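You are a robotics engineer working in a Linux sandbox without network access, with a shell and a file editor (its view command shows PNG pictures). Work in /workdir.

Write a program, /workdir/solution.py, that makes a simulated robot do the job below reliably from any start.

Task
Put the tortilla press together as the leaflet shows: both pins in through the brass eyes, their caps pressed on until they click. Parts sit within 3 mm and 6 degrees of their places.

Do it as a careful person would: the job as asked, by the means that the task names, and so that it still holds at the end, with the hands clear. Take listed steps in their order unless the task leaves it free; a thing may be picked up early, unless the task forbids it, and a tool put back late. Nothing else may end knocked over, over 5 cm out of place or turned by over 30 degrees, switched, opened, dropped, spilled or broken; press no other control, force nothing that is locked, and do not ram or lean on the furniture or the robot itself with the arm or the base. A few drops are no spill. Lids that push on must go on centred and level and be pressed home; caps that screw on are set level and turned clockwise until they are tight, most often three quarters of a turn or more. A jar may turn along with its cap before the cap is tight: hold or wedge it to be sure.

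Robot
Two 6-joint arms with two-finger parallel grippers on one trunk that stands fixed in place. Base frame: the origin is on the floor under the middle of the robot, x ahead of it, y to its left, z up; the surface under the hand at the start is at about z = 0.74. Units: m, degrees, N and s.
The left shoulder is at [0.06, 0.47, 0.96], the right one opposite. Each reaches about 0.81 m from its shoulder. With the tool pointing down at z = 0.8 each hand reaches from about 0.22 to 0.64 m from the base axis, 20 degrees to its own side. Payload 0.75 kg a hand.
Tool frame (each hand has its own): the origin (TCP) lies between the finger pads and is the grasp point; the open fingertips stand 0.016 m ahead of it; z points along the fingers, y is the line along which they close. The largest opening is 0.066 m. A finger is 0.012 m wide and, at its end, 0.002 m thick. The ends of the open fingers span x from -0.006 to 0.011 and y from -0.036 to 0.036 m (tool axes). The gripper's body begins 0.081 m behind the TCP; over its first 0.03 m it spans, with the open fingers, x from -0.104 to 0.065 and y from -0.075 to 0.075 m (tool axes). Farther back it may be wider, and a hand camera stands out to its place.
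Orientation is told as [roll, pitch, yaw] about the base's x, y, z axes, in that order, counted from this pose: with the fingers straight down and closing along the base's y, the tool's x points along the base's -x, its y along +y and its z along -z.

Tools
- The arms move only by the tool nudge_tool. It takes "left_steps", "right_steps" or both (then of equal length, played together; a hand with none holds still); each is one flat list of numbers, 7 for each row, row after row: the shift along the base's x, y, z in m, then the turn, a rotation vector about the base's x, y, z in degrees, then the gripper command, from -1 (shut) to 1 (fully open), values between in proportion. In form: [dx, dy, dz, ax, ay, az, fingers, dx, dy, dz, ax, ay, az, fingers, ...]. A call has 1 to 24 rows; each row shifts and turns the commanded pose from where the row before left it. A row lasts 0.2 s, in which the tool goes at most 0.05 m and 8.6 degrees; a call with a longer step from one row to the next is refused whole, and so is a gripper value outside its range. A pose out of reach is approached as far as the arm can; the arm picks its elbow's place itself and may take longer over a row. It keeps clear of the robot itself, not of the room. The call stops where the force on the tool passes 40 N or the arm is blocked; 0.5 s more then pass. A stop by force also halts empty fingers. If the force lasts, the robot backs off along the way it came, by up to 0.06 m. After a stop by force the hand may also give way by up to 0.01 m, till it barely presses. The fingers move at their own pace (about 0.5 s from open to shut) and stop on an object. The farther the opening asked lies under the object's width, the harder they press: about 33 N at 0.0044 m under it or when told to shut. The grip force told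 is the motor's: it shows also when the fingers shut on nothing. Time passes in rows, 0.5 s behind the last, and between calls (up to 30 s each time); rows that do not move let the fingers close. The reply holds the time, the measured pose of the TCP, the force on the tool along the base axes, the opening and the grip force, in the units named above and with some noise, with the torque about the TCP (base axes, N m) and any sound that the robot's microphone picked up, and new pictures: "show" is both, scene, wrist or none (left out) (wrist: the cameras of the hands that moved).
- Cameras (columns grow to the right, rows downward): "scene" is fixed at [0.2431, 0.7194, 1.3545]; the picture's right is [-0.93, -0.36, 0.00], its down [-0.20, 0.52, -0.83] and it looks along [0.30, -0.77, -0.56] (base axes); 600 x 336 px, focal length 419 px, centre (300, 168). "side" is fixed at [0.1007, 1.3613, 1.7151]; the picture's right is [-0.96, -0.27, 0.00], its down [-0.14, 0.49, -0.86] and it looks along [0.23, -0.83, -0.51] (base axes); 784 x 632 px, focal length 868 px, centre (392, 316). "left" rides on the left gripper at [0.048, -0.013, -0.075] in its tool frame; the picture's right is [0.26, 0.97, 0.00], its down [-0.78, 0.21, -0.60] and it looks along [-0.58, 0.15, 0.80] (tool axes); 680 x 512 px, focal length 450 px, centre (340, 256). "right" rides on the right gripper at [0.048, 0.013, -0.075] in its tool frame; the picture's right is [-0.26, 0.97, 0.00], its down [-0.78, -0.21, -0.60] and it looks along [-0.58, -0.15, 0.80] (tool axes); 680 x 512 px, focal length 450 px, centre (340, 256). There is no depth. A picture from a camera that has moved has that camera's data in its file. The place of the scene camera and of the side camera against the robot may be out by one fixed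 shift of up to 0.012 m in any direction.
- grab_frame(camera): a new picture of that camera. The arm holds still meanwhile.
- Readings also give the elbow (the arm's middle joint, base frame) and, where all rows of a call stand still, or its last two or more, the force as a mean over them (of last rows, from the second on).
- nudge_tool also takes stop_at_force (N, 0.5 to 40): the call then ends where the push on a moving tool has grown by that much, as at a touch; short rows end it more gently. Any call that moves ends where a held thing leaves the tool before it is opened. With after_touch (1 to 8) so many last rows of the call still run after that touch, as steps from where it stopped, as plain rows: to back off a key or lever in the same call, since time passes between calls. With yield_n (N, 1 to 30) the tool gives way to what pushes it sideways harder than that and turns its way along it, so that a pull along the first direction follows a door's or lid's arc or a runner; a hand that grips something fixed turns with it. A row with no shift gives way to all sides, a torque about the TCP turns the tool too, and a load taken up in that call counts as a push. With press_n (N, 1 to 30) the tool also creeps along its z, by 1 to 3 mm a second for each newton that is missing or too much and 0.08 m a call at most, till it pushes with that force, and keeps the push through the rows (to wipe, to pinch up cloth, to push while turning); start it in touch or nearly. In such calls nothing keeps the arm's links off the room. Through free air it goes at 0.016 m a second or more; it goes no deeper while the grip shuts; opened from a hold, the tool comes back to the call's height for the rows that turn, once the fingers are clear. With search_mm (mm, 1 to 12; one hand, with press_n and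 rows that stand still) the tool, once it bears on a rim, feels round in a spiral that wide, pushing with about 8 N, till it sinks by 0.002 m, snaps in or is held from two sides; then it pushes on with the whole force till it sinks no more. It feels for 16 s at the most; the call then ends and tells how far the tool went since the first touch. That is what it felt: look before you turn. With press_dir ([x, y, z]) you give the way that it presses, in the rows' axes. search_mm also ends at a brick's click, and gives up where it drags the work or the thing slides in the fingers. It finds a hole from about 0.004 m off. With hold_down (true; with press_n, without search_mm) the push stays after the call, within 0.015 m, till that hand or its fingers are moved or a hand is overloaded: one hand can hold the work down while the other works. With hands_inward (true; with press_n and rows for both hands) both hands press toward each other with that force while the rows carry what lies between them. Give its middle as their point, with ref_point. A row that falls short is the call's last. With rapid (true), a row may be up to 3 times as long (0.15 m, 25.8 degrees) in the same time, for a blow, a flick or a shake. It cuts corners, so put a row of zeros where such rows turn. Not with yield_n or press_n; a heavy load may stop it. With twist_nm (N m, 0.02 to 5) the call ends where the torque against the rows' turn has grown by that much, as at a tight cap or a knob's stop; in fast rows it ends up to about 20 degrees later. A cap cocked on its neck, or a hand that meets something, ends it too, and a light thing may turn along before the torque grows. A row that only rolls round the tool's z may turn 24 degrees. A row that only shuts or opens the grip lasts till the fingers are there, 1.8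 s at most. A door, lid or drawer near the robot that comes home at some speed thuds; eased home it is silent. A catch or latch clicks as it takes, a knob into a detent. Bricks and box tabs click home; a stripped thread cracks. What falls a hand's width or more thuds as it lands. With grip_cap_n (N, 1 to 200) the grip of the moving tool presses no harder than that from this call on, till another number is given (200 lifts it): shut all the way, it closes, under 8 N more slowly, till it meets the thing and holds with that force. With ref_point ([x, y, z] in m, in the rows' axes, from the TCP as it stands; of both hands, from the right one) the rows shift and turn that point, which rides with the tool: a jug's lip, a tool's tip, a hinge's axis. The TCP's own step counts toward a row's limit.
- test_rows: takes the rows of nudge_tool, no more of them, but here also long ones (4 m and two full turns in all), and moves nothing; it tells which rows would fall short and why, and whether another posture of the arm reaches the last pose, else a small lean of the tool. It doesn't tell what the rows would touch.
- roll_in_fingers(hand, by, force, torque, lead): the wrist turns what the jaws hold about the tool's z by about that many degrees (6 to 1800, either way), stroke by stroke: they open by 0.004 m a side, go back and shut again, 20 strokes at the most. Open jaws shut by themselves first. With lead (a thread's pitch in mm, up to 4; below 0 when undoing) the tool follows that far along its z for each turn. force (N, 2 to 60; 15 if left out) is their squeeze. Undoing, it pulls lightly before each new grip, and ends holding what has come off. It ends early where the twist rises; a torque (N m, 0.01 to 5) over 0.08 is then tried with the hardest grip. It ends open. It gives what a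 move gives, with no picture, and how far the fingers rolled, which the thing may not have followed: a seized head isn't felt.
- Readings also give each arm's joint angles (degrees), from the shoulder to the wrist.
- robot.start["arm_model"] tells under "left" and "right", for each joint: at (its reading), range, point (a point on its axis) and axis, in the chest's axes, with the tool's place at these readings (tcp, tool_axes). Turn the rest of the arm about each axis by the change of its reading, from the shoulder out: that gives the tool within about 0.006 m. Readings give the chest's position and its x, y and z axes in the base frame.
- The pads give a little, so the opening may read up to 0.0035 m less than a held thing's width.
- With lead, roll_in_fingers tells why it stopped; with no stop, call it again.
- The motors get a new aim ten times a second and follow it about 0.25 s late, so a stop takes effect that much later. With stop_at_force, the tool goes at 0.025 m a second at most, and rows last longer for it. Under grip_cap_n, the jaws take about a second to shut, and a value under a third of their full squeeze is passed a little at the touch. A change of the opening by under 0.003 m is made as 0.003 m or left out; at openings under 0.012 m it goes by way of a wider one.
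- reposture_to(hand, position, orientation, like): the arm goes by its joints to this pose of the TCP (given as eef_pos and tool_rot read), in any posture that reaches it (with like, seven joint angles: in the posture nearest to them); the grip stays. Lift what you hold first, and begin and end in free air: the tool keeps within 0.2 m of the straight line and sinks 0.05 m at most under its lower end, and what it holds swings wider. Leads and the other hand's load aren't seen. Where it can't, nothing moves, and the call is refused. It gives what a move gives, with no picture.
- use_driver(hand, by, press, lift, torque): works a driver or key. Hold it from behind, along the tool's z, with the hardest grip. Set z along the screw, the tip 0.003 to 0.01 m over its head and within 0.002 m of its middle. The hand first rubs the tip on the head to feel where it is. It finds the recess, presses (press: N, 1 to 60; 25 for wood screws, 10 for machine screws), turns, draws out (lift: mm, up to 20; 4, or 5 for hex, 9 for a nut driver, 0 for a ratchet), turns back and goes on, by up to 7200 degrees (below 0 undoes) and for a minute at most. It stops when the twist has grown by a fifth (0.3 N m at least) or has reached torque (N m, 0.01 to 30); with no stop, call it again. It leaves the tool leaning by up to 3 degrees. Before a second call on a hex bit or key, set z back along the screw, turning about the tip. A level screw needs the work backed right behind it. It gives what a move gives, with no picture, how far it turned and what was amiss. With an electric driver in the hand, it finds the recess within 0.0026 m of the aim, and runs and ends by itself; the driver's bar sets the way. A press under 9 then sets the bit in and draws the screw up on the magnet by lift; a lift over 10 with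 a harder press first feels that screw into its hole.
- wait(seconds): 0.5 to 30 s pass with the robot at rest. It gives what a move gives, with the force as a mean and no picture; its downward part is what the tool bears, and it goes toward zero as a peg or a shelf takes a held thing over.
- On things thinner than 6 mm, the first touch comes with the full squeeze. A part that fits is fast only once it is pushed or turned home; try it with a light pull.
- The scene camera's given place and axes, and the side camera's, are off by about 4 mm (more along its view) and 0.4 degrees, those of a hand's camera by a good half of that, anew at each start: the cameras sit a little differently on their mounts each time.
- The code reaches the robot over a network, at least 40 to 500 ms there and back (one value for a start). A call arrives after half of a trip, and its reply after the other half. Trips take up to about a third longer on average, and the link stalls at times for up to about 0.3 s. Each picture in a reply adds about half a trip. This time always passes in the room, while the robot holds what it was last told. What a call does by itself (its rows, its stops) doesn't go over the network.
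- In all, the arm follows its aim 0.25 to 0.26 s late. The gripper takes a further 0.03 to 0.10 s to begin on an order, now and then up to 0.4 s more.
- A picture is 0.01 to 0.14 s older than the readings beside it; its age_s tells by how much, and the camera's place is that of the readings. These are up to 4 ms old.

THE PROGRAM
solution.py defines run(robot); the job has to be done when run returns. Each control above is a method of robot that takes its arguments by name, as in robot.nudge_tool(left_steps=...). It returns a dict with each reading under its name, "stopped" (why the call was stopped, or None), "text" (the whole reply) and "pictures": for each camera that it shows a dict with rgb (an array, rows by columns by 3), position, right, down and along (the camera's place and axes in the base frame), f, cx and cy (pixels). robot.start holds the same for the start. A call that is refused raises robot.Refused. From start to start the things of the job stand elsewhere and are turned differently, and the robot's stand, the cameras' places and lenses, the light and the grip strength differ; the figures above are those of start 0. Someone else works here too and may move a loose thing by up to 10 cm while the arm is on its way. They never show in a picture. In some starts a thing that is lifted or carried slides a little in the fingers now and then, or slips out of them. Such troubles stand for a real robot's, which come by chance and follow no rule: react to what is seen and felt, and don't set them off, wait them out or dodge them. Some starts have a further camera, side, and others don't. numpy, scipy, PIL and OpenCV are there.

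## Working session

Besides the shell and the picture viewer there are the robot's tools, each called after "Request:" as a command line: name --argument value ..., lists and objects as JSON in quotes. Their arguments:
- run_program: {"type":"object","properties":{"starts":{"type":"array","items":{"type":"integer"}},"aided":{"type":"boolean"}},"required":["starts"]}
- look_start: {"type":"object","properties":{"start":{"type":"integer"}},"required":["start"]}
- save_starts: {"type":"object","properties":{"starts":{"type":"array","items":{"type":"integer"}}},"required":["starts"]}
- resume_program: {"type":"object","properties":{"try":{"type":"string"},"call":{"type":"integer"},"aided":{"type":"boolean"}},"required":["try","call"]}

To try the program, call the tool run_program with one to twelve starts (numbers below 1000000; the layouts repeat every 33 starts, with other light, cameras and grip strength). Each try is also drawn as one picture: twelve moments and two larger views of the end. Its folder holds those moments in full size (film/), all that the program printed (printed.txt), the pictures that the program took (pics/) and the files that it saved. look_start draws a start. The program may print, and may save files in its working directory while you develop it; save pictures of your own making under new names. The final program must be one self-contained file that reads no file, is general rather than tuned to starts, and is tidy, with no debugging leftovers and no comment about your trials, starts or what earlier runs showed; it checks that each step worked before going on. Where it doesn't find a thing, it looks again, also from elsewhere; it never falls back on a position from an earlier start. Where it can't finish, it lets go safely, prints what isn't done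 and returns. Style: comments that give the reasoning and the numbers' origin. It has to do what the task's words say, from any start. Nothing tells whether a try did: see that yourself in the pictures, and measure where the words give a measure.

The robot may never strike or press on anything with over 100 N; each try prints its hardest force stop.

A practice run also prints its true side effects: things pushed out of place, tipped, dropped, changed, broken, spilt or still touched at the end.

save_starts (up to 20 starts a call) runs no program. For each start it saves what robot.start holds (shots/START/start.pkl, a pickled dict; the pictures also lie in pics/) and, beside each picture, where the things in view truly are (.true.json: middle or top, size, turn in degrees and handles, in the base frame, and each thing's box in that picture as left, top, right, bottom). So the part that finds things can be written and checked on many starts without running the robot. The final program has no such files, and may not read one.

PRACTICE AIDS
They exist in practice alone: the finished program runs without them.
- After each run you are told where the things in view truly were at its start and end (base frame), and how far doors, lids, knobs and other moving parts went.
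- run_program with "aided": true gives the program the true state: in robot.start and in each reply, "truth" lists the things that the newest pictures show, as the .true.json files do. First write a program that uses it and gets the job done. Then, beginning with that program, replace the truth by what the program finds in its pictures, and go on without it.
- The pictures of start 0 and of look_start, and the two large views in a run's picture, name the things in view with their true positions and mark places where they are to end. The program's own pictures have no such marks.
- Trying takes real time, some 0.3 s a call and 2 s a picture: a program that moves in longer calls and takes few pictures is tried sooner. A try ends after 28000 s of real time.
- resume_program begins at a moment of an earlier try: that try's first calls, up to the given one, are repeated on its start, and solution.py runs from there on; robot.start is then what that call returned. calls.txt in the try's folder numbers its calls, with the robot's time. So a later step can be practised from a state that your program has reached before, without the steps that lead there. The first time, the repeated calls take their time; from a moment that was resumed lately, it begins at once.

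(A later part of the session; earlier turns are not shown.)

View /workdir/tmp/m1.png

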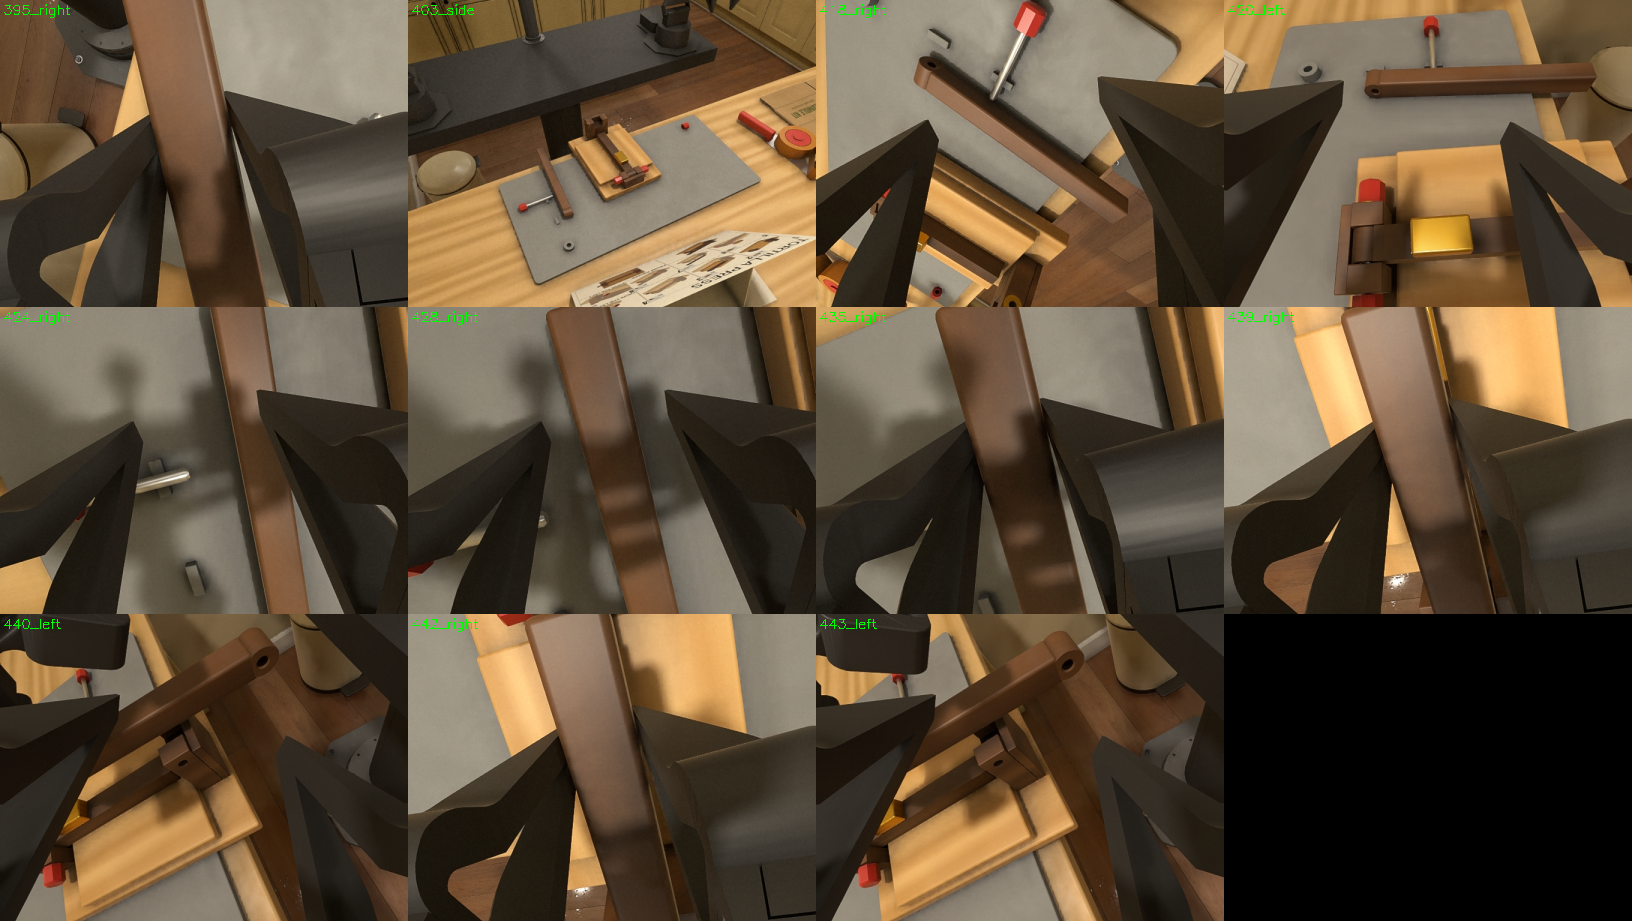

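```bash
cd /workdir && sed -n 120,497p src/40_world.py
```

```text
            logs = read(picture.logs, pixels[None])[0]
            for slack in (1.0, 0.6, 0.35):
                r, g, b = (logs - self.grey).T
                near = (abs(r) < 0.25 + 0.15 * slack) & (abs(r - g) < 0.12 * slack) & (abs(g - b) < 0.09 * slack)
                if near.sum() > 200:
                    self.grey = np.median(logs[near], 0)


class Thing(Frame):
    """A part of the kit. Its parent is the tool that holds it or the part that it sits in, if any."""

    def __init__(self, world, kind):
        super().__init__(world, None, shift(), np.zeros(6))
        self.kind, self.solids = kind, MODELS[kind]
        self.skin = skin_of(self.solids)
        self.middle = (self.skin.min(0) + self.skin.max(0)) / 2
        self.small = kind in ("block", "pin", "cap")
        self.known = self.fallen = False
        self.lost_at, self.range = np.zeros(3), np.inf      # where to look for it
        self.fits, self.score = [], 0.0
        self.lookalikes = LOOKALIKES.get(kind, shift([0]))
        self.votes = np.zeros(len(self.lookalikes))         # the evidence for each

    @property
    def body(self):
        return self.solids, self.pose

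    @property
    def postures(self):
        return (POSTURES if self.fallen else RESTS)[self.kind]

    @property
    def astray(self):
        """Whether it is a fallen wooden part, which the rest of the press is easily taken for."""
        return self.fallen and not self.small

    @property
    def placed(self):
        """Whether it is known, and so is any part that it sits in."""
        return self.known and (not isinstance(self.parent, Thing) or self.parent.placed)

    @property
    def loose(self):
        return self.kind in GRIPS and not self.parent

    @property
    def seen(self):
        """Whether the latest pictures showed it where it is thought to be."""
        return any(fit.quality > FAIR_FIT for fit in self.fits)

    @property
    def missed(self):
        """Whether they should have shown it, and did not."""
        return not self.seen and any(fit.size > (12 if self.small else 50) for fit in self.fits)

    @property
    def ambiguous(self):
        return (self.votes[1:] > -0.12).any()

    def tell_ends(self, fit):
        """Changes to a lookalike pose once the holes speak for that."""
        turns = self.lookalikes
        if len(turns) > 1 and not isinstance(self.parent, Thing):
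            votes = self.votes + np.array([fit.holes(T) for T in fit.pose @ turns])
            best = votes.argmax() if votes.max() > votes[0] + 0.1 else 0
            self.votes = np.maximum(votes[np.arange(len(turns)) ^ best] - votes[best], -0.6)
            if best:
                T = turns[best]
                if self.kind == "lever" and (self.pose @ T)[2, :3] @ (Z - X) < 0:
                    T = T @ turn("y", 180)      # the same shape, but the way up that its resting poses have
                self.local = self.local @ T
                self.world.recast(self.rows, adjoint(inverse(T)) @ self.own_slopes())
                self.loosen(spread_of(0.7, 0.1))

    def jolt(self, share=1.0):
        """Allows for what a knock or a slip may do to a part in its seat, in the fingers or on the table."""
        if isinstance(self.parent, Thing):
            play = spread_of(3, 4) if self.small else np.array([2, 2, 1, 1, 0.5, 1.5])
            self.loosen(share * play, shift(*self.middle))
        elif self.parent:
            self.loosen(share * np.array([7, 1, 7, 3, 12, 3]), inverse(self.local) @ shift(*PINCH))
        else:
            level = inverse(self.pose) @ shift(*apply(self.pose, self.middle))
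            self.loosen(share * np.array([7, 7, 0.3, 0.3, 0.3, 5]), level)


# Right fits mostly score 0.5 to 0.9, wrong ones under 0.3. Where a thing is expected, less will do.
FAIR_FIT, GOOD_FIT = 0.34, 0.44
# The spreads, in level axes, of a newly found thing's pose.
LYING = np.array([60, 60, 0.5, 0.5, 0.5, 30])
LYING_ANYHOW = np.array([60, 60, 8, 8, 8, 30])


class World:
    """A Kalman filter over the errors of all the frames."""

    def __init__(self):
        self.covariance, self.members, self.arms = np.zeros((0, 0)), [], []
        # The large things come first, as their fits narrow the search for the small ones.
        self.things = [Thing(self, kind) for kind in
                       ("base", "plate", "board", "lever", "leaflet", "block", "pin", "pin", "cap", "cap")]
        self.base, self.plate, self.board, self.lever, self.leaflet, self.block = self.things[:6]
        self.pins, self.caps = self.things[6:8], self.things[8:]
        self.reserved = []                  # room in which nothing is to be set down

    def enlist(self, member, spread):
        rows = slice(len(self.covariance), len(self.covariance) + len(spread))
        self.covariance = np.pad(self.covariance, (0, len(spread)))
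        self.covariance[rows, rows] = np.diag(np.square(spread))
        self.members.append(member)
        return rows

    def recast(self, rows, H):
        """Replaces some of the errors by the combinations H of all of them."""
        F = np.eye(len(self.covariance))
        F[rows] = H
        self.covariance = F @ self.covariance @ F.T

    def bodies(self, without=()):
        return [thing.body for thing in self.things if thing.placed and thing not in without]

    def missing(self):
        return [thing for thing in self.things if not thing.known and thing is not self.leaflet]

    def lose(self, thing):
        """Forgets where a thing is. It may have come to lie anyhow."""
        thing.attach(None)
        if not (thing.fallen or thing.small):
            # Large things do not roll, and the floor and the leaflet's drawings have their colours.
            thing.lost_at, thing.range = apply(thing.pose, thing.middle), 160
        thing.known, thing.fallen = False, thing is not self.base

    def measure(self, frame, origin, information, pull):
        """Takes in a measured twist of `frame` against `origin`, as its information and that times the twist."""
        T, H = frame.seen_from(origin)
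        shared = self.covariance @ H.T
        spread = H @ shared
        damping = np.linalg.inv(np.eye(6) + information @ spread)
        wanted = T @ twist_pose(spread @ damping @ pull)
        gain = shared @ np.linalg.inv(spread + 1e-9 * np.eye(6))
        # The errors are too large for one linear step to land on the wanted pose.
        for _ in range(3):
            step = gain @ twist_of(inverse(frame.pose) @ (origin.pose if origin else np.eye(4)) @ wanted)
            for member in self.members:
                member.correct(step[member.rows])
        H = frame.seen_from(origin)[1]
        shared = self.covariance @ H.T
        loss = shared @ np.linalg.solve(np.eye(6) + information @ H @ shared, information) @ shared.T
        self.covariance = self.covariance - (loss + loss.T) / 2

    def absorb(self, frame, fit):
        """Takes in a fit, allowing for what the model and the readings may be off by."""
        eye = inverse(fit.pose)[:3, 3]
        sight = fit.centre - eye
        # An outline a little too wide or narrow looks like a change of distance.
        depth = sight * (0.15 + 0.2 * length(sight) / fit.picture.f) / fit.extent
        noise = np.diag(spread_of(0.1 + 0.0006 * length(sight), 0.1 + 8 / fit.extent) ** 2)
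        noise[:3, :3] += np.outer(depth, depth)
        A = adjoint(shift(*fit.centre))
        damping = np.linalg.inv(np.eye(6) + fit.information @ A @ noise @ A.T)
        self.measure(frame, fit.picture.camera, damping @ fit.information, damping @ fit.pull)

    def others(self, thing, camera):
        """Everything else that a camera may see, in its frame."""
        bodies = self.bodies(without=[thing])
        for arm in self.arms:
            bodies += [(arm.fingers, arm.tool.pose)] if arm.camera is camera else arm.bodies()
        back = inverse(camera.pose)
        return [(solids, back @ T) for solids, T in bodies]

    def fit(self, picture, thing, search=None):
        T, H = thing.seen_from(picture.camera)
        spread = H @ self.covariance @ H.T + np.diag(spread_of(0.2, 0.1) ** 2)
        return Fit(picture, thing.solids, T, spread, self.others(thing, picture.camera), search)

    def track(self, thing, pictures, choosy=True):
        """Fits a thing in each picture in turn, and returns those in which it was too vague for that."""
        vague = []
        for picture in pictures:
            fit = self.fit(picture, thing)
            # A short piece of outline matches something anywhere, given enough leeway.
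            if choosy and fit.size < 6 + 2.5 * fit.leeway:
                vague.append(picture)
                continue
            thing.fits = thing.fits + [fit]
            if fit.quality > FAIR_FIT:
                self.absorb(thing, fit)
                thing.tell_ends(fit)
        return vague

    def match(self, thing):
        """The latest fits' quality, as a mean that a single bad one spoils. The fitted plate counts with the base."""
        fits = thing.fits + [self.fit(fit.picture, self.plate) for fit in thing.fits if self.plate.parent is thing]
        weights = np.sqrt([fit.size + 1e-6 for fit in fits])
        return np.exp(np.log([max(fit.quality, 0.1) for fit in fits]) @ weights / weights.sum())

    def pursue(self, thing, pictures, doubted):
        """Tracks a thing where it is expected or, if the pictures like that much better, a little way off."""
        start, fresh = self.snapshot(), not thing.fits
        vague = self.track(thing, pictures)
        shown, size = [fit.picture for fit in thing.fits], sum(fit.size for fit in thing.fits)
        if fresh and (size > 15 if doubted else size > 80 and thing.loose) and self.match(thing) < 0.65:
            best, record = self.snapshot(), max(self.match(thing) + 0.12, GOOD_FIT)
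            for first in range(len(shown)):
                self.restore(start)
                thing.jolt()
                self.track(thing, shown[first:] + shown[:first], choosy=False)
                match = self.match(thing)
                if match > record and sum(fit.size for fit in thing.fits) > 0.6 * size:
                    best, record = self.snapshot(), match
            self.restore(best)
        return vague

    def observe(self, pictures, things, doubted=()):
        for thing in self.things:
            thing.fits = []
            thing.loosen(spread_of(0.06, 0.02))
        tasks = {thing: pictures for thing in self.things if thing.placed and thing in things}
        # What was too vague at first gets a second turn, when the rest has shown where the camera is.
        for _ in range(2):
            tasks = {thing: self.pursue(thing, left, thing in doubted) for thing, left in tasks.items()}

    def find_in_hand(self, thing, pictures):
        """Tries a held thing at a fan of angles, in case it has swung in the fingers otherwise than thought."""
        best, record = self.snapshot(), max(GOOD_FIT, self.match(thing) + 0.04 if thing.seen else 0)
        thing.jolt()
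        start, angles = self.snapshot(), np.r_[-80:81:16, -8, 8]
        for T in shift(*PINCH) @ turn("y", angles) @ shift(*-PINCH) @ thing.local:
            self.restore(start)
            thing.local, thing.fits = T, []
            self.track(thing, pictures, choosy=False)
            if min(fit.size for fit in thing.fits) > 25 and self.match(thing) > record:
                best, record = self.snapshot(), self.match(thing)
        self.restore(best)

    def levels_for(self, thing):
        """The heights of the surfaces on which a thing may lie."""
        if thing in (self.board, self.leaflet):
            return [TABLE]
        if thing.fallen:
            return [BOARD, TABLE, *(BOARD + height for height in (22, 42, 62, 80))]     # base, plate, rib, block
        if thing.small:
            return [BOARD, TABLE] + [self.plate.pose[2, 3] + 16] * self.plate.known
        return [BOARD]

    def hover(self, thing, poses, count):
        """How far a thing at these poses is from being borne all round its middle, going by so many of its points."""
        points = apply(poses, sample(thing.skin, count))
        gaps = gap(points[..., None, :], self.bodies([thing]) + [(TABLE_TOP, self.board.pose)])
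        toward = (points - apply(poses, [thing.middle])) @ apply(turn("z", range(0, 360, 45)), X).T > -20
        return np.where(toward, gaps[..., None], np.inf).min(-2).max(-1)

    def places(self, picture, kind, rest, level):
        """Level frames on a grid, where the picture might show such a thing resting."""
        if kind == "board":
            x, y, yaw = grid(range(330, 630, 12), range(-220, 221, 12), range(-105, -74, 3)).T
        elif kind == "leaflet":
            x, y, yaw = (grid(range(230, 430, 12), range(-360, 361, 15), range(-120, -59, 5))
                         + (*self.board.pose[:2, 3], 0)).T
        else:
            # Some pixel of the thing's most telling colour must show this point of it.
            colour = WALNUT if kind in ("base", "plate") else MODELS[kind][0].colour
            points = top_view(kind, rest)[colour]
            anchor = points[np.minimum(length(points - points[:, None]), 15).sum(1).argmin()]
            step, turns = (8, 60) if colour == WALNUT else (4, 48 if kind == "pin" else 16)
            if self.board.known:
                spots = apply(self.board.pose, grid(range(-470, 471, step), range(-230, 311, step), [0]))
            else:
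                spots = grid(range(220, 780, step), range(-560, 561, step), [0.0])
            spots[:, 2] = level + anchor[2]
            pixels = picture.project(apply(inverse(picture.camera.pose), spots))
            spots = spots[picture.holds(pixels) & (picture.like(colour, pixels) > 0.5)]
            frames = shift(*spots.T)[:, None] @ turn("z", np.arange(turns) * 360 / turns) @ shift(*-anchor)
            return frames.reshape(-1, 4, 4)
        return shift(x, y, level) @ turn("z", yaw)

    def proposals(self, picture, thing, near, radius):
        """Poses at which the picture's colours suit the thing, the best and most varied first."""
        found, picture = [], picture.for_search(self.others(thing, picture.camera))
        for (rest, posture), level in itertools.product(enumerate(thing.postures), self.levels_for(thing)):
            places = self.places(picture, thing.kind, rest, level)
            places = places[length(apply(places @ posture, thing.middle)[:, :2] - near[:2]) < radius]
            if self.board.known and thing is not self.leaflet:
                # Something has to bear the thing, and nothing to be in its way.
                skin = apply(posture, thing.skin)
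                feet = apply(places, [skin[skin[:, 2] < 6.5].mean(0) * (1, 1, 0)])
                places = places[gap(feet + 6 * Z, self.bodies(), 1) > -3.5]
                places = places[self.hover(thing, places @ posture, 50) < (18 if thing.fallen else 9)]
            for rank, (score, T) in enumerate(rank_by_colour(picture, thing.kind, rest, places, 8)):
                found.append((score * (0.9 if rest else 1) * 0.96 ** rank, T))
        return [T for _, T in sorted(found, key=lambda item: -item[0])]

    def snapshot(self):
        return self.covariance.copy(), [dict(vars(member)) for member in self.members]

    def restore(self, snapshot):
        self.covariance = snapshot[0].copy()
        for member, state in zip(self.members, snapshot[1]):
            vars(member).update(state)

    def doubles(self, thing):
        """The other pins and caps whose red heads are thought to be where this one's is."""
        reds = self.pins + self.caps
        return [twin for twin in reds
                if thing in reds and twin is not thing and twin.placed and length((twin.pose - thing.pose)[:3, 3]) < 17]

    def try_pose(self, thing, T, spread, pictures, tried):
        """Fits a thing from the pose T in the first picture, then in the rest, and tells how well they bear it out."""
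        level, rolled = inverse(T) @ shift(*apply(T, thing.middle)), abs(thing.pose[2, 0])
        thing.restart(None, T, spread, level)
        # The first search has to bridge the steps of the grid that the pose came from.
        leeway = np.minimum(spread, (5, 5, 3, 3, 3, 7 if thing is self.block else 4))
        if thing is self.board:
            leeway = (25, 8, 0.5, 0.1, 0.1, 2)
        A = adjoint(level) * leeway
        fit = self.fit(pictures[0], thing, search=A @ A.T)
        marks = apply(pictures[0].camera.pose @ fit.pose, thing.skin[::7])
        if fit.quality < GOOD_FIT or fit.weakest < 0.3 or any(length(marks - old).max() < 2.5 for old in tried):
            return 0.0
        # A glimpse is not enough: with its shaft out of sight, any cap would pass for a pin.
        if fit.share_in_view() < (0.6 if thing.small else 0.3 * thing.fallen):
            return 0.0
        tried.append(marks)
        self.absorb(thing, fit)
        if any(twin.parent or twin.kind != thing.kind for twin in self.doubles(thing)):
            return 0.0
        # Only a fall rolls the lever over.
        thing.votes = -0.6 * abs(abs((T @ thing.lookalikes)[:, 2, 0]) - rolled) * (not thing.fallen)
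        thing.tell_ends(fit)
        thing.known, thing.fits = True, [fit]
        self.track(thing, pictures[1:], choosy=False)
        bar = 0.35 + 0.06 * (spread is LYING_ANYHOW)        # a pose that is free to lean fits a little better anyway
        if thing.astray or spread is LYING_ANYHOW:
            sunk = -gap(apply(thing.pose, thing.skin), self.bodies([thing]), -2) - 2
            bar += 0.015 * max(sunk, self.hover(thing, thing.pose, len(thing.skin)) - 6)
        scores = [np.sqrt(fit.size) * (fit.quality - bar) for fit in thing.fits if fit.size >= 3]
        # A fallen thing has so many poses that one picture is easily matched, so dissent counts twice.
        return sum(scores) + min(*scores, 0) * thing.fallen

    def find(self, thing, pictures, nearby=False):
        """Looks for a thing afresh. Of the poses that any picture suggests, takes the one they all bear out best.

        Unless it is to be found `nearby`, a known thing keeps its pose if that was better borne out.
        """
        former, where = [thing.pose] * nearby, (thing.lost_at, thing.range)
        if nearby and not thing.astray:
            where = apply(thing.pose, thing.middle), 150
        if thing is self.block and thing.fallen and self.plate.known:
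            former.append(self.plate.pose @ SOCKET)         # it may have dropped into its hole
        thing.fits, thing.range = [], thing.range + 8       # each search goes a little wider
        best, record, tried = self.snapshot(), thing.score * (thing.known and not nearby), []
        thing.known = False
        start = self.snapshot()

        def consider(poses, order):
            nonlocal best, record
            for T, spread in itertools.product(poses, [LYING, LYING_ANYHOW][:1 + thing.fallen]):
                self.restore(start)
                thing.score = self.try_pose(thing, T, spread, order, tried)
                if thing.score > record:
                    best, record = self.snapshot(), thing.score
            self.restore(best)

        for first, picture in enumerate(pictures):
            self.restore(start)
            order = pictures[first:] + pictures[:first]
            # Colour tells little of a lever that lies on the walnut of the press, so more of its poses get a try.
            count = 10 + (15 if thing is self.lever and thing.fallen else 5 if nearby else 2) * len(thing.postures)
            consider(former + self.proposals(picture, thing, *where)[:count], order)
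            if thing.astray and record > 0:
                # Its long edges match wherever it is along them.
                consider(thing.pose @ shift(y=range(-48, 49, 12)), order)
        for twin in self.doubles(thing):
            if record > 0 and twin.loose:
                self.lose(twin)
        return record > 0
```

```bash
cd /workdir && sed -n 20,336p src/30_vision.py
```

```text
BOARD_RGB = np.log([126.0, 119.0, 105.0])


class Picture:
    """One picture, with the measures that fitting needs. Points are told in the camera's frame."""

    def __init__(self, camera, data):
        self.camera = camera
        self.f = data["f"]
        self.middle = np.array([data["cx"], data["cy"]]) - 0.5
        self.rgb = cv2.GaussianBlur(np.asarray(data["rgb"], np.float32), (0, 0), 0.7)
        self.size = np.array(self.rgb.shape[1::-1])
        self.tone = np.log(self.rgb + 20)
        self.logs = np.log(self.rgb + 6)

    def likeness(self):
        """For each colour and pixel, from 0 to 1, whether the pixel could be of that colour."""
        r, g, b = cv2.split(self.logs - self.camera.grey.astype(np.float32))
        # Where the picture's red is at its limit, the true red may be stronger.
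        lost = np.float32(0.15) * (self.rgb[..., 0] > 250)
        measures = (r, lost), (g - b, 0), ((r - g) - (g - b) / 3, lost)
        maps = np.zeros((UNKNOWN + 1,) + r.shape, np.float32)
        maps[UNKNOWN] = 1
        for entry in COLOURS + MIRRORED:
            colour, *ranges = entry
            inside = [np.clip(1 + np.minimum(value + more - low, high - value) / slack, 0, 1)
                      for (value, more), (low, high), slack in zip(measures, ranges, COLOUR_SLACK)]
            maps[colour] = np.maximum(maps[colour], np.prod(inside, 0) * (0.75 if entry in MIRRORED else 1))
        return maps

    def for_search(self, bodies):
        """A copy in which the colours that these bodies explain say nothing for or against another thing."""
        rest = copy.copy(self)
        rest.likeness = self.likeness.copy()
        # Steel has the board's colour; what tells it apart is that it is nowhere even.
        slope = np.hypot(*np.gradient(cv2.GaussianBlur(self.tone[..., 1], (0, 0), 1.2)))
        rest.likeness[STEEL] *= np.clip(cv2.dilate(slope, np.ones((5, 5))) / 0.035, 0, 1)
        for solids, T in bodies:
            for solid in solids:
                corners = apply(T, [*solid.a, *solid.b])
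                if solid.colour != GREY and corners[:, 2].min() > 5:
                    hull = cv2.convexHull(self.project(corners).round().astype(np.int32))
                    for colour in (solid.colour, GREY):
                        cv2.fillConvexPoly(rest.likeness[colour], hull, 0.35)
                        cv2.polylines(rest.likeness[colour], [hull], True, 0.35, 4)
        return rest

    def like(self, colour, pixels):
        x, y = (np.clip(pixels[..., i] + 0.5, 0, self.size[i] - 1).astype(np.int32) for i in (0, 1))
        return self.likeness[colour, y, x]

    def project(self, points):
        return self.middle + self.f * points[..., :2] / np.maximum(points[..., 2:], 1.0)

    def rays(self, pixels):
        return unit(np.c_[(pixels - self.middle) / self.f, np.ones(len(pixels))])

    def holds(self, pixels, margin=3):
        x, y = pixels[..., 0], pixels[..., 1]
        return (x >= margin) & (y >= margin) & (x < self.size[0] - margin) & (y < self.size[1] - margin)


def read(image, pixels):
    """An image's values at a two-dimensional array of fractional pixels."""
    return cv2.remap(image, pixels.astype(np.float32), None, cv2.INTER_LINEAR, borderMode=cv2.BORDER_REPLICATE)


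class Outline:
    """Points along those edges of a model that should show in a picture, about 5 px apart."""

    def __init__(self, picture, solids, T, others, spacing=5.0):
        self.picture = picture
        edges = np.vstack([solid.edges for solid in solids])
        eye = inverse(T)[:3, 3]
        view = eye - edges[:, :3]
        front1, front2 = (view * edges[:, 6:9]).sum(1) > 0, (view * edges[:, 9:12]).sum(1) > 0
        start, end = apply(T, edges[:, :3]), apply(T, edges[:, 3:6])
        a, b = picture.project(start), picture.project(end)
        shown = np.where(edges[:, 13] > 0, front1 ^ front2, front1 | front2)
        shown &= (np.minimum(start[:, 2], end[:, 2]) > 15) & (picture.holds(a) | picture.holds(b))
        counts = np.where(shown, np.ceil(length(b - a) / spacing), 0).astype(int)
        row = np.repeat(np.arange(len(edges)), counts)
        share = (np.arange(len(row)) - (np.cumsum(counts) - counts)[row] + 0.5) / counts[row]
        edges, crease = edges[row], (front1 & front2)[row]
        points = edges[:, :3] + share[:, None] * (edges[:, 3:6] - edges[:, :3])
        along = unit((b - a)[row])
        across = np.c_[-along[:, 1], along[:, 0]]
        seen = apply(T, points)
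        pixels = picture.project(seen)

        # What lies on the edge and just beside it tells whether it is hidden, or only a seam.
        sides = np.vstack([pixels + k * across for k in (-1.5, 0, 1.5)])
        distance, colour, normal = (v.reshape(3, len(row), *v.shape[1:])
                                    for v in cast([(solids, T)] + others, picture.rays(sides)))
        alike = colour[0] == colour[2]
        keep = picture.holds(pixels) & (distance[1] > length(seen) - 0.6)
        keep &= ~(alike & (((normal[0] * normal[2]).sum(1) > 0.8) | (colour[0] == UNKNOWN)))
        if solids[0].colour != ROBOT:
            # The robot's model is rough: stay well clear of it.
            robot = [body for body in others if body[0][0].colour == ROBOT]
            around = np.vstack([pixels + 5 * step for step in (across, -across, along, -along)])
            keep &= cast(robot, picture.rays(around))[0].reshape(4, len(row)).min(0) > length(seen) + 3

        # A rounded edge shows where the line of sight grazes it, or else in the middle of its arc.
        n1, n2, sight = edges[:, 6:9], edges[:, 9:12], eye - points
        grazed = unit(n1 * abs((sight * n2).sum(1))[:, None] + n2 * abs((sight * n1).sum(1))[:, None])
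        points = points + edges[:, 12:13] * (np.where(crease[:, None], unit(n1 + n2), grazed) - n1 - n2)
        trust = np.where(crease & (edges[:, 12] > 0.8), 0.15, np.where(alike, 0.4, 1.0))
        if solids[0].colour == BRASS:
            # Seen at a low angle, brass mirrors what lies beyond it, and its far edge hardly shows.
            trust *= np.clip(np.maximum((unit(sight) * n1).sum(1), (unit(sight) * n2).sum(1)) / 0.55, 0.5, 1) ** 2
        if solids[0].colour != GREY:
            # Strong colours bleed into what is beside them.
            colour[~np.isin(colour, [solid.colour for solid in solids])] = UNKNOWN
        self.points, self.across, self.colours = points[keep], across[keep], colour[::2].T[keep]
        self.weights = (trust * length(b - a)[row] / counts[row] / spacing)[keep]
        self.own = edges[keep, 14].astype(int)

    def motion(self, T):
        """The points' pixels, and how these move with a twist of the model."""
        seen = apply(T, self.points)
        pixels = self.picture.project(seen)
        slopes = (self.picture.f * T[:2, :3] - (pixels - self.picture.middle)[..., None] * T[2, :3])
        slopes /= seen[:, 2, None, None]
        return pixels, np.concatenate([slopes, np.cross(self.points[:, None], slopes) * RAD], -1)

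    def evidence(self, pixels, reach, which=slice(None)):
        """From 0 to 1, how much each place looks like its edge, by the pixels that far to either side."""
        picture, step, colours = self.picture, reach * self.across[which], self.colours[which]
        change = read(picture.tone, pixels - step) - read(picture.tone, pixels + step)
        contrast = np.einsum("ijk,ijk->ij", change, change)
        fitting = (0.15 + 0.85 * picture.like(colours[:, 0], pixels - step)) \
            * (0.15 + 0.85 * picture.like(colours[:, 1], pixels + step))
        # Grain and noise make steps of about a tenth in tone.
        return np.where(picture.holds(pixels, 1), fitting * contrast / (contrast + 0.12 ** 2), 0.3)

    def match(self, pixels, reach):
        """How far across each point the likeliest edge lies, and the evidence for it."""
        offsets = np.arange(-np.ceil(reach) - 1.5, np.ceil(reach) + 1.6, 0.5)
        line = pixels + offsets[:, None, None] * self.across
        along = self.across[:, ::-1] * (1, -1)
        profile = sum(read(self.picture.rgb, line + k * along) for k in (-1.3, 0, 1.3))
        slope = length(profile[2:] - profile[:-2])
        before, here, after = slope[:-2], slope[1:-1], slope[2:]
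        evidence = self.evidence(line[2:-2], 1.8) * ((here >= before) & (here > after))
        best = (evidence * here ** 0.25 * np.exp(-(offsets[2:-2, None] / reach) ** 2)).argmax(0), np.arange(len(pixels))
        bend = np.minimum(before - 2 * here + after, -1e-6)[best]
        return offsets[2:-2][best[0]] + np.clip(0.25 * (before - after)[best] / bend, -0.5, 0.5), evidence[best]

    def scan(self, T, spread):
        """The best few twists on a grid over all that the covariance `spread` lets the picture show,
        the grid's step, and the spread in pixels."""
        pixels, motion = self.motion(T)
        which = np.searchsorted(np.cumsum(self.weights), (np.arange(80) + 0.5) / 80 * self.weights.sum())
        values, vectors = np.linalg.eigh(spread)
        root = vectors * np.sqrt(np.maximum(values, 0))
        moves = np.einsum("ij,ijk->ik", self.across[which], motion[which]) @ root
        _, sizes, modes = np.linalg.svd(moves / np.sqrt(len(which)), full_matrices=False)
        step = 3.0
        while np.prod(2 * np.round(3 * sizes / step) + 1) > 20000:
            step *= 1.15
        counts = np.round(3 * sizes / step)
        trials = grid(*(np.arange(-n, n + 1) for n in counts))
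        sigmas = trials * step / np.maximum(sizes, 1e-6)
        trials, sigmas = trials[length(sigmas) < 3.8], sigmas[length(sigmas) < 3.8]
        twists = sigmas @ modes @ root.T
        moved = pixels[which] + (twists @ motion[which].reshape(-1, 6).T).reshape(len(twists), -1, 2)
        scores = self.evidence(moved, 0.5 + 0.6 * step, which).mean(1) - 0.004 * length(sigmas) ** 2
        found, least = [], 0.85 * scores.max()
        while len(found) < 3 and scores.max() >= least:
            found.append(twists[scores.argmax()])
            scores[length(trials - trials[scores.argmax()]) < 2.3] = -1
        return found, step, sizes[0]


class Fit:
    """The pose in the camera's frame at which a model best matches a picture.

    The prior is the pose T with the covariance `spread` of a twist in the model's own frame; the
    first, coarse search goes over `search` if that is given. The outline's `size` in points tells
    how much of the model is in view, and `quality` how well it matches, from 0 to 1. `weakest` tells
    the same of the edges of its worst colour, and `leeway` how many pixels the search had.
    """

    def __init__(self, picture, solids, T, spread, others, search=None):
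        self.picture, self.solids, self.prior, self.others = picture, solids, T, others
        self.firmness = np.linalg.inv(spread + 1e-6 * np.eye(6))
        outline = Outline(picture, solids, T, others)
        self.pose, self.size, self.quality, self.leeway = T, outline.weights.sum(), 0.0, 0.0
        if self.size < 3:
            return
        self.centre = np.average(outline.points, 0, outline.weights)
        self.extent = 2 + np.average(length(outline.points - self.centre), 0, outline.weights)
        twists, step, self.leeway = outline.scan(T, spread if search is None else search)
        tries = [self.refine(outline, T @ twist_pose(twist), (1.6 * step, step, 3)) for twist in twists]
        T = max(tries, key=lambda found: found[1].sum())[0]
        for reaches in ((4, 3, 2), (2, 1.5)):
            outline = Outline(picture, solids, T, others)
            if outline.weights.sum() < 3:
                return
            T, support, self.information, self.pull = self.refine(outline, T, reaches)
        self.pose, self.size = T, outline.weights.sum()
        self.quality = support.sum() / self.size * self.agreement()
        shares = np.bincount(outline.own, outline.weights)
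        major = shares > self.size / 5
        self.weakest = (np.bincount(outline.own, support)[major] / shares[major]).min()

    def refine(self, outline, T, reaches):
        """Gauss-Newton steps toward the edges found within ever smaller reaches (px)."""
        for reach in reaches:
            pixels, motion = outline.motion(T)
            rows = np.einsum("ij,ijk->ik", outline.across, motion)
            offsets, evidence = outline.match(pixels, reach)
            # From close by, what the model is off by outweighs the picture's own error.
            coarse = np.hypot(1, 0.25 * self.picture.f / apply(T, outline.points)[:, 2])
            rows, offsets = rows / coarse[:, None], offsets / coarse
            done, step = twist_of(inverse(self.prior) @ T), np.zeros(6)
            for scale in (reach, reach / 2, reach / 3):
                # An edge is found to about 0.6 px; one far from the rest counts for less.
                weights = outline.weights * evidence / (1 + ((offsets - rows @ step) / scale) ** 2) / 0.6 ** 2
                information = rows.T @ (rows * weights[:, None])
                pull = rows.T @ (weights * offsets) + information @ done
                step = np.linalg.solve(information + self.firmness, pull) - done
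            T = T @ twist_pose(step)
        support = outline.weights * evidence * np.exp(-((offsets - rows @ step) / 1.6) ** 2)
        return T, support, information, pull

    def open_to_view(self, points):
        unhidden = cast(self.others, unit(points))[0] > length(points) - 6
        return unhidden & self.picture.holds(self.picture.project(points))

    def share_in_view(self):
        """How much of the model's least visible colour is in the picture and not behind something else."""
        return min(self.open_to_view(apply(self.pose, skin_of([s for s in self.solids if s.colour == colour]))).mean()
                   for colour in {solid.colour for solid in self.solids if not solid.mark})

    def holes(self, T):
        """How far the picture speaks for (above 0) or against holes about where the model at pose T has them."""
        total = 0.0
        for solid in self.solids:
            centre, spokes = apply(T, solid.centre), (solid.b - solid.centre) @ T[:3, :3].T
            facing = -unit(centre) @ T[:3, :3] @ solid.normals[-1]
            if solid.colour == HOLE and facing > max(0.25, 0.5 * centre[2] / self.picture.f) \
                    and self.open_to_view(centre + 1.2 * spokes).mean() > 0.8:
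                spots = centre + np.multiply.outer((0.15, 0.5, 0.85), spokes[::2]).reshape(-1, 1, 3)
                inside, around = (read(self.picture.logs, self.picture.project(spots + k * spokes))[..., 0]
                                  for k in (0.35, 1.4))
                # A plain face is even to within 0.1; a hole is darker than nearly all around it by 0.3 or more.
                total += np.clip((np.percentile(around, 20, 1) - inside.mean(1)).max() - 0.2, -0.2, 0.3)
        return total

    def agreement(self):
        """How well the colours inside the outline suit the model; a small patch counts for more than its area."""
        picture, main = self.picture, self.solids[0].colour
        corners = picture.project(apply(self.pose, np.vstack([[*s.a, *s.b] for s in self.solids])))
        low, high = np.clip([corners.min(0) - 10, corners.max(0) + 10], 0, picture.size - 1)
        pixels = grid(*np.linspace(low, high, 44).T)
        rays = picture.rays(pixels)
        distance, colour, _ = cast([(self.solids, self.pose)], rays)
        nearest, beside, _ = cast(self.others, rays)
        shown = distance < nearest
        if not shown.any():
            return 0.0
        weights = (np.bincount(colour[shown])[colour[shown]] + 10) ** -0.5
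        suited = np.average(picture.like(colour[shown], pixels[shown]), weights=weights)
        if main == GREY:
            suited = min(1.0, 1.25 * suited)        # parts that are not yet found cover some of the board
        if main in (RED, BRASS):
            # Where the colour goes on beyond the outline, this is a piece of something else.
            reach = 1 + 2 * np.ceil(3 * 44 / np.maximum(high - low, 20)).astype(int)
            explained = shown | (beside == main) | (beside == ROBOT)
            explained = cv2.dilate(explained.reshape(44, 44).astype(np.uint8), np.ones(reach))
            suited /= 1 + 3 * (picture.like(main, pixels[explained.ravel() == 0]) > 0.9).sum() / shown.sum()
        return suited


@functools.lru_cache(maxsize=None)
def top_view(kind, rest):
    """Points on a resting thing that show from above, by colour; under UNKNOWN, a low and a high ring around it."""
    skin = apply(POSTURES[kind][rest], skin_of(MODELS[kind]))
    low, high = skin.min(0)[:2], skin.max(0)[:2]
    eye = np.array([0, 0, 1e5])
    rays = unit(grid(*np.linspace(low + 3, high - 3, 31).T, [0]) - eye)
    distance, colour, _ = cast([(MODELS[kind], shift(*-eye) @ POSTURES[kind][rest])], rays)
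    groups = {c: eye + rays[colour == c] * distance[colour == c, None] for c in set(colour) - {UNKNOWN, HOLE}}
    if kind in ("block", "cap"):
        groups = {c: 0.8 * skin + 0.2 * skin.mean(0) for c in groups}         # these are of one colour throughout
    groups = {c: sample(points, 160 if c == GREY else 40) for c, points in groups.items()}
    margin = 7 + 0.02 * (high - low).min()
    rim = np.ones((7, 7), bool)
    rim[1:-1, 1:-1] = False
    heights = 0, skin[:, 2].max() * (kind in ("block", "cap"))
    return {**groups, UNKNOWN: grid(*np.linspace(low - margin, high + margin, 7).T, heights)[rim.ravel().repeat(2)]}


def rank_by_colour(picture, kind, rest, places, count):
    """Of the places where a thing might rest, the few unlike ones where the picture has its colours."""
    groups, main = top_view(kind, rest), MODELS[kind][0].colour
    seen, scores = inverse(picture.camera.pose) @ places, np.ones(len(places))
    for colour, points in groups.items():
        for part in np.array_split(np.nonzero(scores > 0.2)[0], 1 + len(places) // 5000):
            pixels = picture.project(apply(seen[part], points))
            like = 1 - 0.8 * picture.like(main, pixels) if colour == UNKNOWN else picture.like(colour, pixels)
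            like = np.where(picture.holds(pixels), like, 0.5)
            # The thing itself may hide one of the rings, or show behind the other.
            scores[part] *= (np.maximum(like[:, ::2], like[:, 1::2]) if colour == UNKNOWN else like).mean(1)
    corners = apply(places, groups[UNKNOWN][[0, -1]])
    apart = 8 + 0.1 * length(groups[UNKNOWN][0] - groups[UNKNOWN][-1])
    found, least = [], max(0.15, 0.6 * scores.max(initial=0))
    while len(found) < count and scores.max(initial=0) > least:
        best = scores.argmax()
        found.append((scores[best], places[best] @ POSTURES[kind][rest]))
        scores[length(corners - corners[best]).max(1) < apart] = 0
    return found
```

```bash
cd /workdir && cat src/60_plan.py && cat dev/trace.py dev/x_1.py && python3 dev/build.py dev/trace.py dev/x_1.py
```

```text
# ---------------------------------------------------------------------------------- planning

# Inside the joints' ranges, and away from the straight elbow and wrist, where the robot's own
# inverse kinematics would not follow the joint commands.
LOWEST = np.array([-60, -60, 29, -150, 14, -168])
HIGHEST = np.array([100, 70, 160, 150, 120, 168])
GROUND = ([box(WOOD, (-500, 1500), (-1500, 1500), (TABLE - 200, TABLE))], shift())
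STAND = ([box(GREY, (-500, 170), (-800, 800), (0, 845))], shift())
# Beyond the board's ends stand things of other jobs, which have no models: the hands stay above them.
CLUTTER = [box(GREY, (side * 500, side * 1100), (-250, 500), (0, 150)) for side in (-1, 1)]


def strain(q, spare=0):
    """What speaks against a posture: 0 for an easy one, infinite for one without so many degrees to spare."""
    edge = np.minimum(q - LOWEST, HIGHEST - q)
    return np.where((edge > spare).all(-1), (np.maximum(1 - edge / 22, 0) ** 2).sum(-1), np.inf)


def obstacles(arm, without=(), other_arm=True):
    """What an arm has to keep off. For a tall thing that is not yet found, that is wherever it could be."""
    world = arm.world
    bodies = world.bodies([arm.held, *without]) + [GROUND, STAND]
    if world.board.known:
        bodies.append((CLUTTER, world.board.pose))
    if not (world.board.known and world.base.known):
        bodies.append((GROUND[0], shift(z=150)))
    if not world.leaflet.known:
        behind = world.board.pose[0, 3] + 290 if world.board.known else 680
        bodies += [(MODELS["leaflet"], shift(behind, y, TABLE) @ turn("z", -90)) for y in (-400, 0, 400)]
    return bodies + (arm.other.bodies() if other_arm else [])


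def clearance(arm, q, bodies, width=None, load=True, limit=40.0):
    """How near the hand, its wrist and its load come to the bodies, for each posture."""
    points = skin_of((arm.fingers if width is None else fingers(width)) + PALM)
    if load and arm.held:
        points = np.vstack([points, apply(arm.held.local, arm.held.skin)])
    _, fore, tool = arm.linkage.links(q)
    points = np.concatenate([apply(tool @ arm.tool.local, points), apply(fore, FOREARM[1].skin[::3])], -2)
    return gap(points, bodies, limit)


def travel(a, b):
    """Roughly how far the hand goes between two postures."""
    return length((b - a) * (9, 9, 7, 4, 4.5, 3))


def hazard(arm, q):
    """What speaks against these postures with a load: what falls from high up or near an edge may be lost."""
    load = apply(inverse(arm.world.board.pose) @ arm.linkage.links(q)[2] @ arm.held.local, arm.held.middle)
    return (load[..., 2] / 70) ** 2 + ((load[..., 1] - 25) / 70) ** 2


def waypoints(arm, goal):
    """Postures that a way might lead through: above its two ends, and scattered between them."""
    rng, count, ends = np.random.default_rng(0), 120, np.array([arm.joints, goal])
    tools = links(arm.side, ends)[2]
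    home = unit((60, -470 * arm.side, 0) - tools[:, :3, 3] * (1, 1, 0))
    lifts = (20, 0), (45, 0), (40, 40), (70, 0), (100, 15), (100, 100), (180, 60), (200, 170)
    poses = [shift(*(up * Z + back * home).T) @ tools for up, back in lifts]
    # The hand may do its turning early or late on the way.
    early, late = (links(arm.side, rng.permutation(np.linspace(*ends, count)))[2] for _ in range(2))
    poses.append(pose(early[:, :3, :3], late[:, :3, 3] + rng.normal((-20, 0, 50), (50, 50, 40), (count, 3))))
    overhead = ends.mean(0) + rng.normal((0, -35, 25, 0, 0, 0), (18, 15, 20, 25, 25, 40), (count // 4, 6))
    return np.vstack([ends + (0, -13, 5, 0, 0, 0), joints_for(arm.side, np.concatenate(poses)), overhead])


def route(arm, goal, margin):
    """Postures to pass on the best free way to the goal, or None."""
    bodies, start = obstacles(arm), arm.joints
    ends = clearance(arm, np.array([start, goal]), bodies)

    def clear(q):
        # The margin may shrink only toward an end that is itself close to something.
        need = np.minimum(ends[0] + travel(start, q) * margin / 220, ends[1] + travel(goal, q) * margin / 220) - 2
        return clearance(arm, q, bodies) >= np.minimum(need, margin)

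    @functools.lru_cache(maxsize=None)
    def is_free(a, b):
        return clear(np.linspace(stops[a], stops[b], int(travel(stops[a], stops[b]) / 18) + 2)).all()

    stops = waypoints(arm, goal)
    inside = ((stops > np.minimum(LOWEST, start) - 3) & (stops < np.maximum(HIGHEST, start) + 1)).all(1)
    stops = np.vstack([start, goal, stops[inside & clear(stops)]])
    apart = travel(stops[:, None], stops)
    costs = apart + 20                  # a corner counts as 20 mm
    if arm.held:
        costs *= 1 + hazard(arm, np.linspace(stops[:, None], stops, 3)).mean(0)
    # Testing for room is slow, so only the best way's legs are tested, until one way passes.
    for _ in range(500):
        way, onward = [0], dijkstra(costs.T, indices=1, return_predecessors=True)[1]
        if onward[0] < 0:
            break
        while way[-1] != 1:
            way.append(onward[way[-1]])
        blocked = next((leg for leg in zip(way, way[1:]) if not is_free(*leg)), None)
        if blocked is None:
            return stops[way[1:]]
        costs[blocked] = np.inf
        costs *= 1 + 0.05 * np.outer(*np.exp(-apart[blocked, :] / 100))     # legs much like it may be blocked too
    return None


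def viewpoints(arm, points, distances, facing, subject):
    """Postures from which the hand's camera sees the points from one of the sides `facing`, the best
    first, and what speaks against the best."""
    rng, count = np.random.default_rng(1), 6000
    target = points.mean(0)
    swing = np.arctan2(target[1] + 470 * arm.side, target[0] - 60) / RAD
    tool = (turn("z", swing) @ turn("y", rng.uniform(95, 200, count)) @ turn("x", rng.uniform(-50, 50, count))
            @ turn("z", rng.uniform(-160, 160, count)))
    # The fingers fill the picture's lower corners, so the target goes above its middle.
    sight = unit(np.c_[rng.uniform(-0.25, 0.25, count), rng.uniform(-0.3, -0.1, count), np.ones(count)])
    camera = tool @ arm.camera.local
    away = -np.einsum("nij,nj->ni", camera[:, :3, :3], sight)
    distance = rng.uniform(*distances, count)
    tool[:, :3, 3] = target + away * distance[:, None] - camera[:, :3, 3]
    q, askew = arm.joints_for(tool), angle_between(away, np.reshape(facing, (-1, 1, 3))).min(0) / 55
    cost = 2 * askew ** 2 + strain(q) + travel(arm.joints, q) / 2000 + distance / distances[1]
    cost[askew >= 1] = np.inf
    order, best = np.argsort(cost)[:np.isfinite(cost).sum()], np.zeros(0, int)
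    while len(order) and len(best) < 50:
        some, order = order[:200], order[200:]
        best = np.r_[best, some[clearance(arm, q[some], obstacles(arm)) > 30]][:50]
    scene = arm.world.bodies([subject]) + arm.other.bodies()
    for i in best:
        back = inverse(tool[i] @ arm.camera.local)
        seen = apply(back, points)
        own = [(fingers(OPEN)[:2], tool[i])]
        shown = cast([(solids, back @ T) for solids, T in scene + own], unit(seen))[0] > length(seen) - 3
        shown &= (abs(seen[:, :2]) < (0.72, 0.53) * seen[:, 2:]).all(1)
        cost[i] += 5 * (1 - shown.mean())
    return q[best[np.argsort(cost[best])]], cost[best].min(initial=np.inf)


import pickle,time,traceback,os
np.set_printoptions(suppress=True,linewidth=200,precision=1)
_LOG=open('trace.txt','w');_S={'n':0,'depth':0,'pic':0}
def log(*a): print('%4d'%_S['n'],' '*_S['depth'],*a,file=_LOG,flush=True)
def _name(x):
    if isinstance(x,(Arm,Seat)): return x.name
    if isinstance(x,Thing): return x.kind
    if isinstance(x,np.ndarray) and x.shape==(4,4): return str(x[:3,3].round())
    if isinstance(x,(int,float)): return '%.1f'%x
    return ''
def _wrap(cls,name,after=None,quiet=False):
    f=getattr(cls,name,None)
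    if f is None: return
    def g(self,*a,**k):
        if not quiet: log(name,*filter(None,map(_name,a)))
        _S['depth']+=1
        try: r=f(self,*a,**k)
        except Trouble as e:
            if not hasattr(e,'told'): e.told=1;log('TROUBLE',e)
            raise
        finally: _S['depth']-=1
        if after: after(self,r,*a,**k)
        return r
    setattr(cls,name,g)
def _draw(world,pic):
    im=(255*(np.clip(pic.rgb[:,:,::-1],0,255)/255.)**.7).astype(np.uint8).copy()
    for th in world.things:
        for f in th.fits:
            if f.picture is pic:
                o=Outline(pic,f.solids,f.pose,f.others)
                for p in pic.project(apply(f.pose,o.points)): cv2.circle(im,tuple((p*8).round().astype(int)),7,(0,255,0) if f.quality>FAIR_FIT else (255,0,255),-1,cv2.LINE_AA,3)
    cv2.imwrite('o%03d.jpg'%pic.n,im,[cv2.IMWRITE_JPEG_QUALITY,92])
def _fits(w): return ' '.join(t.kind[:3]+':'+','.join('%s%d/%d'%(f.picture.camera.name[0],100*f.quality,f.size) for f in t.fits) for t in w.things if t.fits)
def _observed(w,r,pics,*a,**k):
    job=_S['job'];m=''
    for t in w.things:
        for s in job.seats:
            if t.fits and t in s.things and s.host.known and length(s.misfit(t)[0]*(1-.7*abs(s.out)))<40: m+=' | %s %s %.1f'%(s.name,*s.misfit(t))
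    for a in job.arms:
        if a.held and hasattr(a,'_g'): m+=' slip '+str(twist_of(shift(*-PINCH)@a.held.local@a._g@shift(*PINCH)))
    log(' seen',[p.n for p in pics],_fits(w),m)
    for p in pics: _draw(w,p)
def _found(w,r,t,pics,*a,**k):
    log(' find',t.kind,r,apply(t.pose,t.middle),'%.0f'%yaw_of(t.pose),t.pose[2,:3],[(int(100*f.quality),int(f.size)) for f in t.fits])
    for p in pics: _draw(w,p)
def _pic(job,p,*a):
    p.n=_S['n'];p.name=p.camera.name;w=job.world;old=[t.fits for t in w.things]
    for t in w.things: t.fits=[]
    pickle.dump(dict(cov=w.covariance.astype(np.float64),members=[{k:(('M',w.members.index(v)) if any(v is m for m in w.members) else v) for k,v in vars(m).items() if k not in('world','solids','skin','fits')} for m in w.members],
      arms=[{k:(('M',w.members.index(v)) if any(v is m for m in w.members) else v) for k,v in vars(a).items() if k!='world'} for a in w.arms]),open('w%03d.pkl'%p.n,'wb'))
    for t,f in zip(w.things,old): t.fits=f
def _slid(job,r,ways,pace=40,pushes=None):
    if pace<=10:
        for arm,way in ways.items():
            goal=arm.linkage.links(way[-1])[2]@arm.tool.local
            log('  .',arm.name[0],arm.tool.pose[:3,3],'err',difference(arm.tool.pose,goal),'F',arm.force,'w%.1f'%arm.width,'' if not pushes else 'push %.1f'%length(pushes[arm]))
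class _Robot:
    def __init__(s,r): s.r=r;s.start=r.start;s.Refused=r.Refused
    def __getattr__(s,k):
        def f(**kw):
            _S['n']+=1
            try: o=getattr(s.r,k)(**kw)
            except s.r.Refused as e: log('REFUSED',k,e);raise
            extra=[l for l in o['text'].split('\n') if not l.startswith(('left','right','chest','time','stops so far'))]
            if extra and k!='grab_frame': log('TEXT',k,extra)
            _S['last']=o;return o
        return f
for _n in [n for n in [*vars(Job),*vars(Worker)] if not n.startswith('_') and n not in('picture','look','check_hold','hold','park','take_stock','view','aim','sees_load','previous','free_hands','position_base','free_grasp')]+['creep','recommand','squeeze']: _wrap(Job,_n)
_wrap(Job,'grip',lambda j,r,a,*x:log(' width %.1f'%a.width,'F',a.force,'grip',_S['last'].get(a.name+'_grip_force')),True)
_wrap(Job,'hold',lambda j,r,a,t,g:setattr(a,'_g',g),True)
_wrap(Job,'picture',_pic,True);_wrap(Job,'follow',_slid,True);_wrap(World,'observe',_observed,True);_wrap(World,'find',_found,True)
_wrap(Job,'__init__',lambda j,*a:_S.update(job=j),True)
_wrap(Transfer,'__init__',lambda t,*a,**k:log(' plan',t.width,t.arm.name,'z',(t.thing.pose@t.grasp)[:3,2],'x',(t.thing.pose@t.grasp)[:3,0],'place',None if t.place is None else (apply(t.place,t.thing.middle),int(yaw_of(t.place)))),True)
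_run=run
def run(robot):
    try: _run(_Robot(robot))
    except Exception: log('CRASH',traceback.format_exc().replace('\n',' / ')[-900:]);print('CRASH')
    log('cpu',time.process_time())
```

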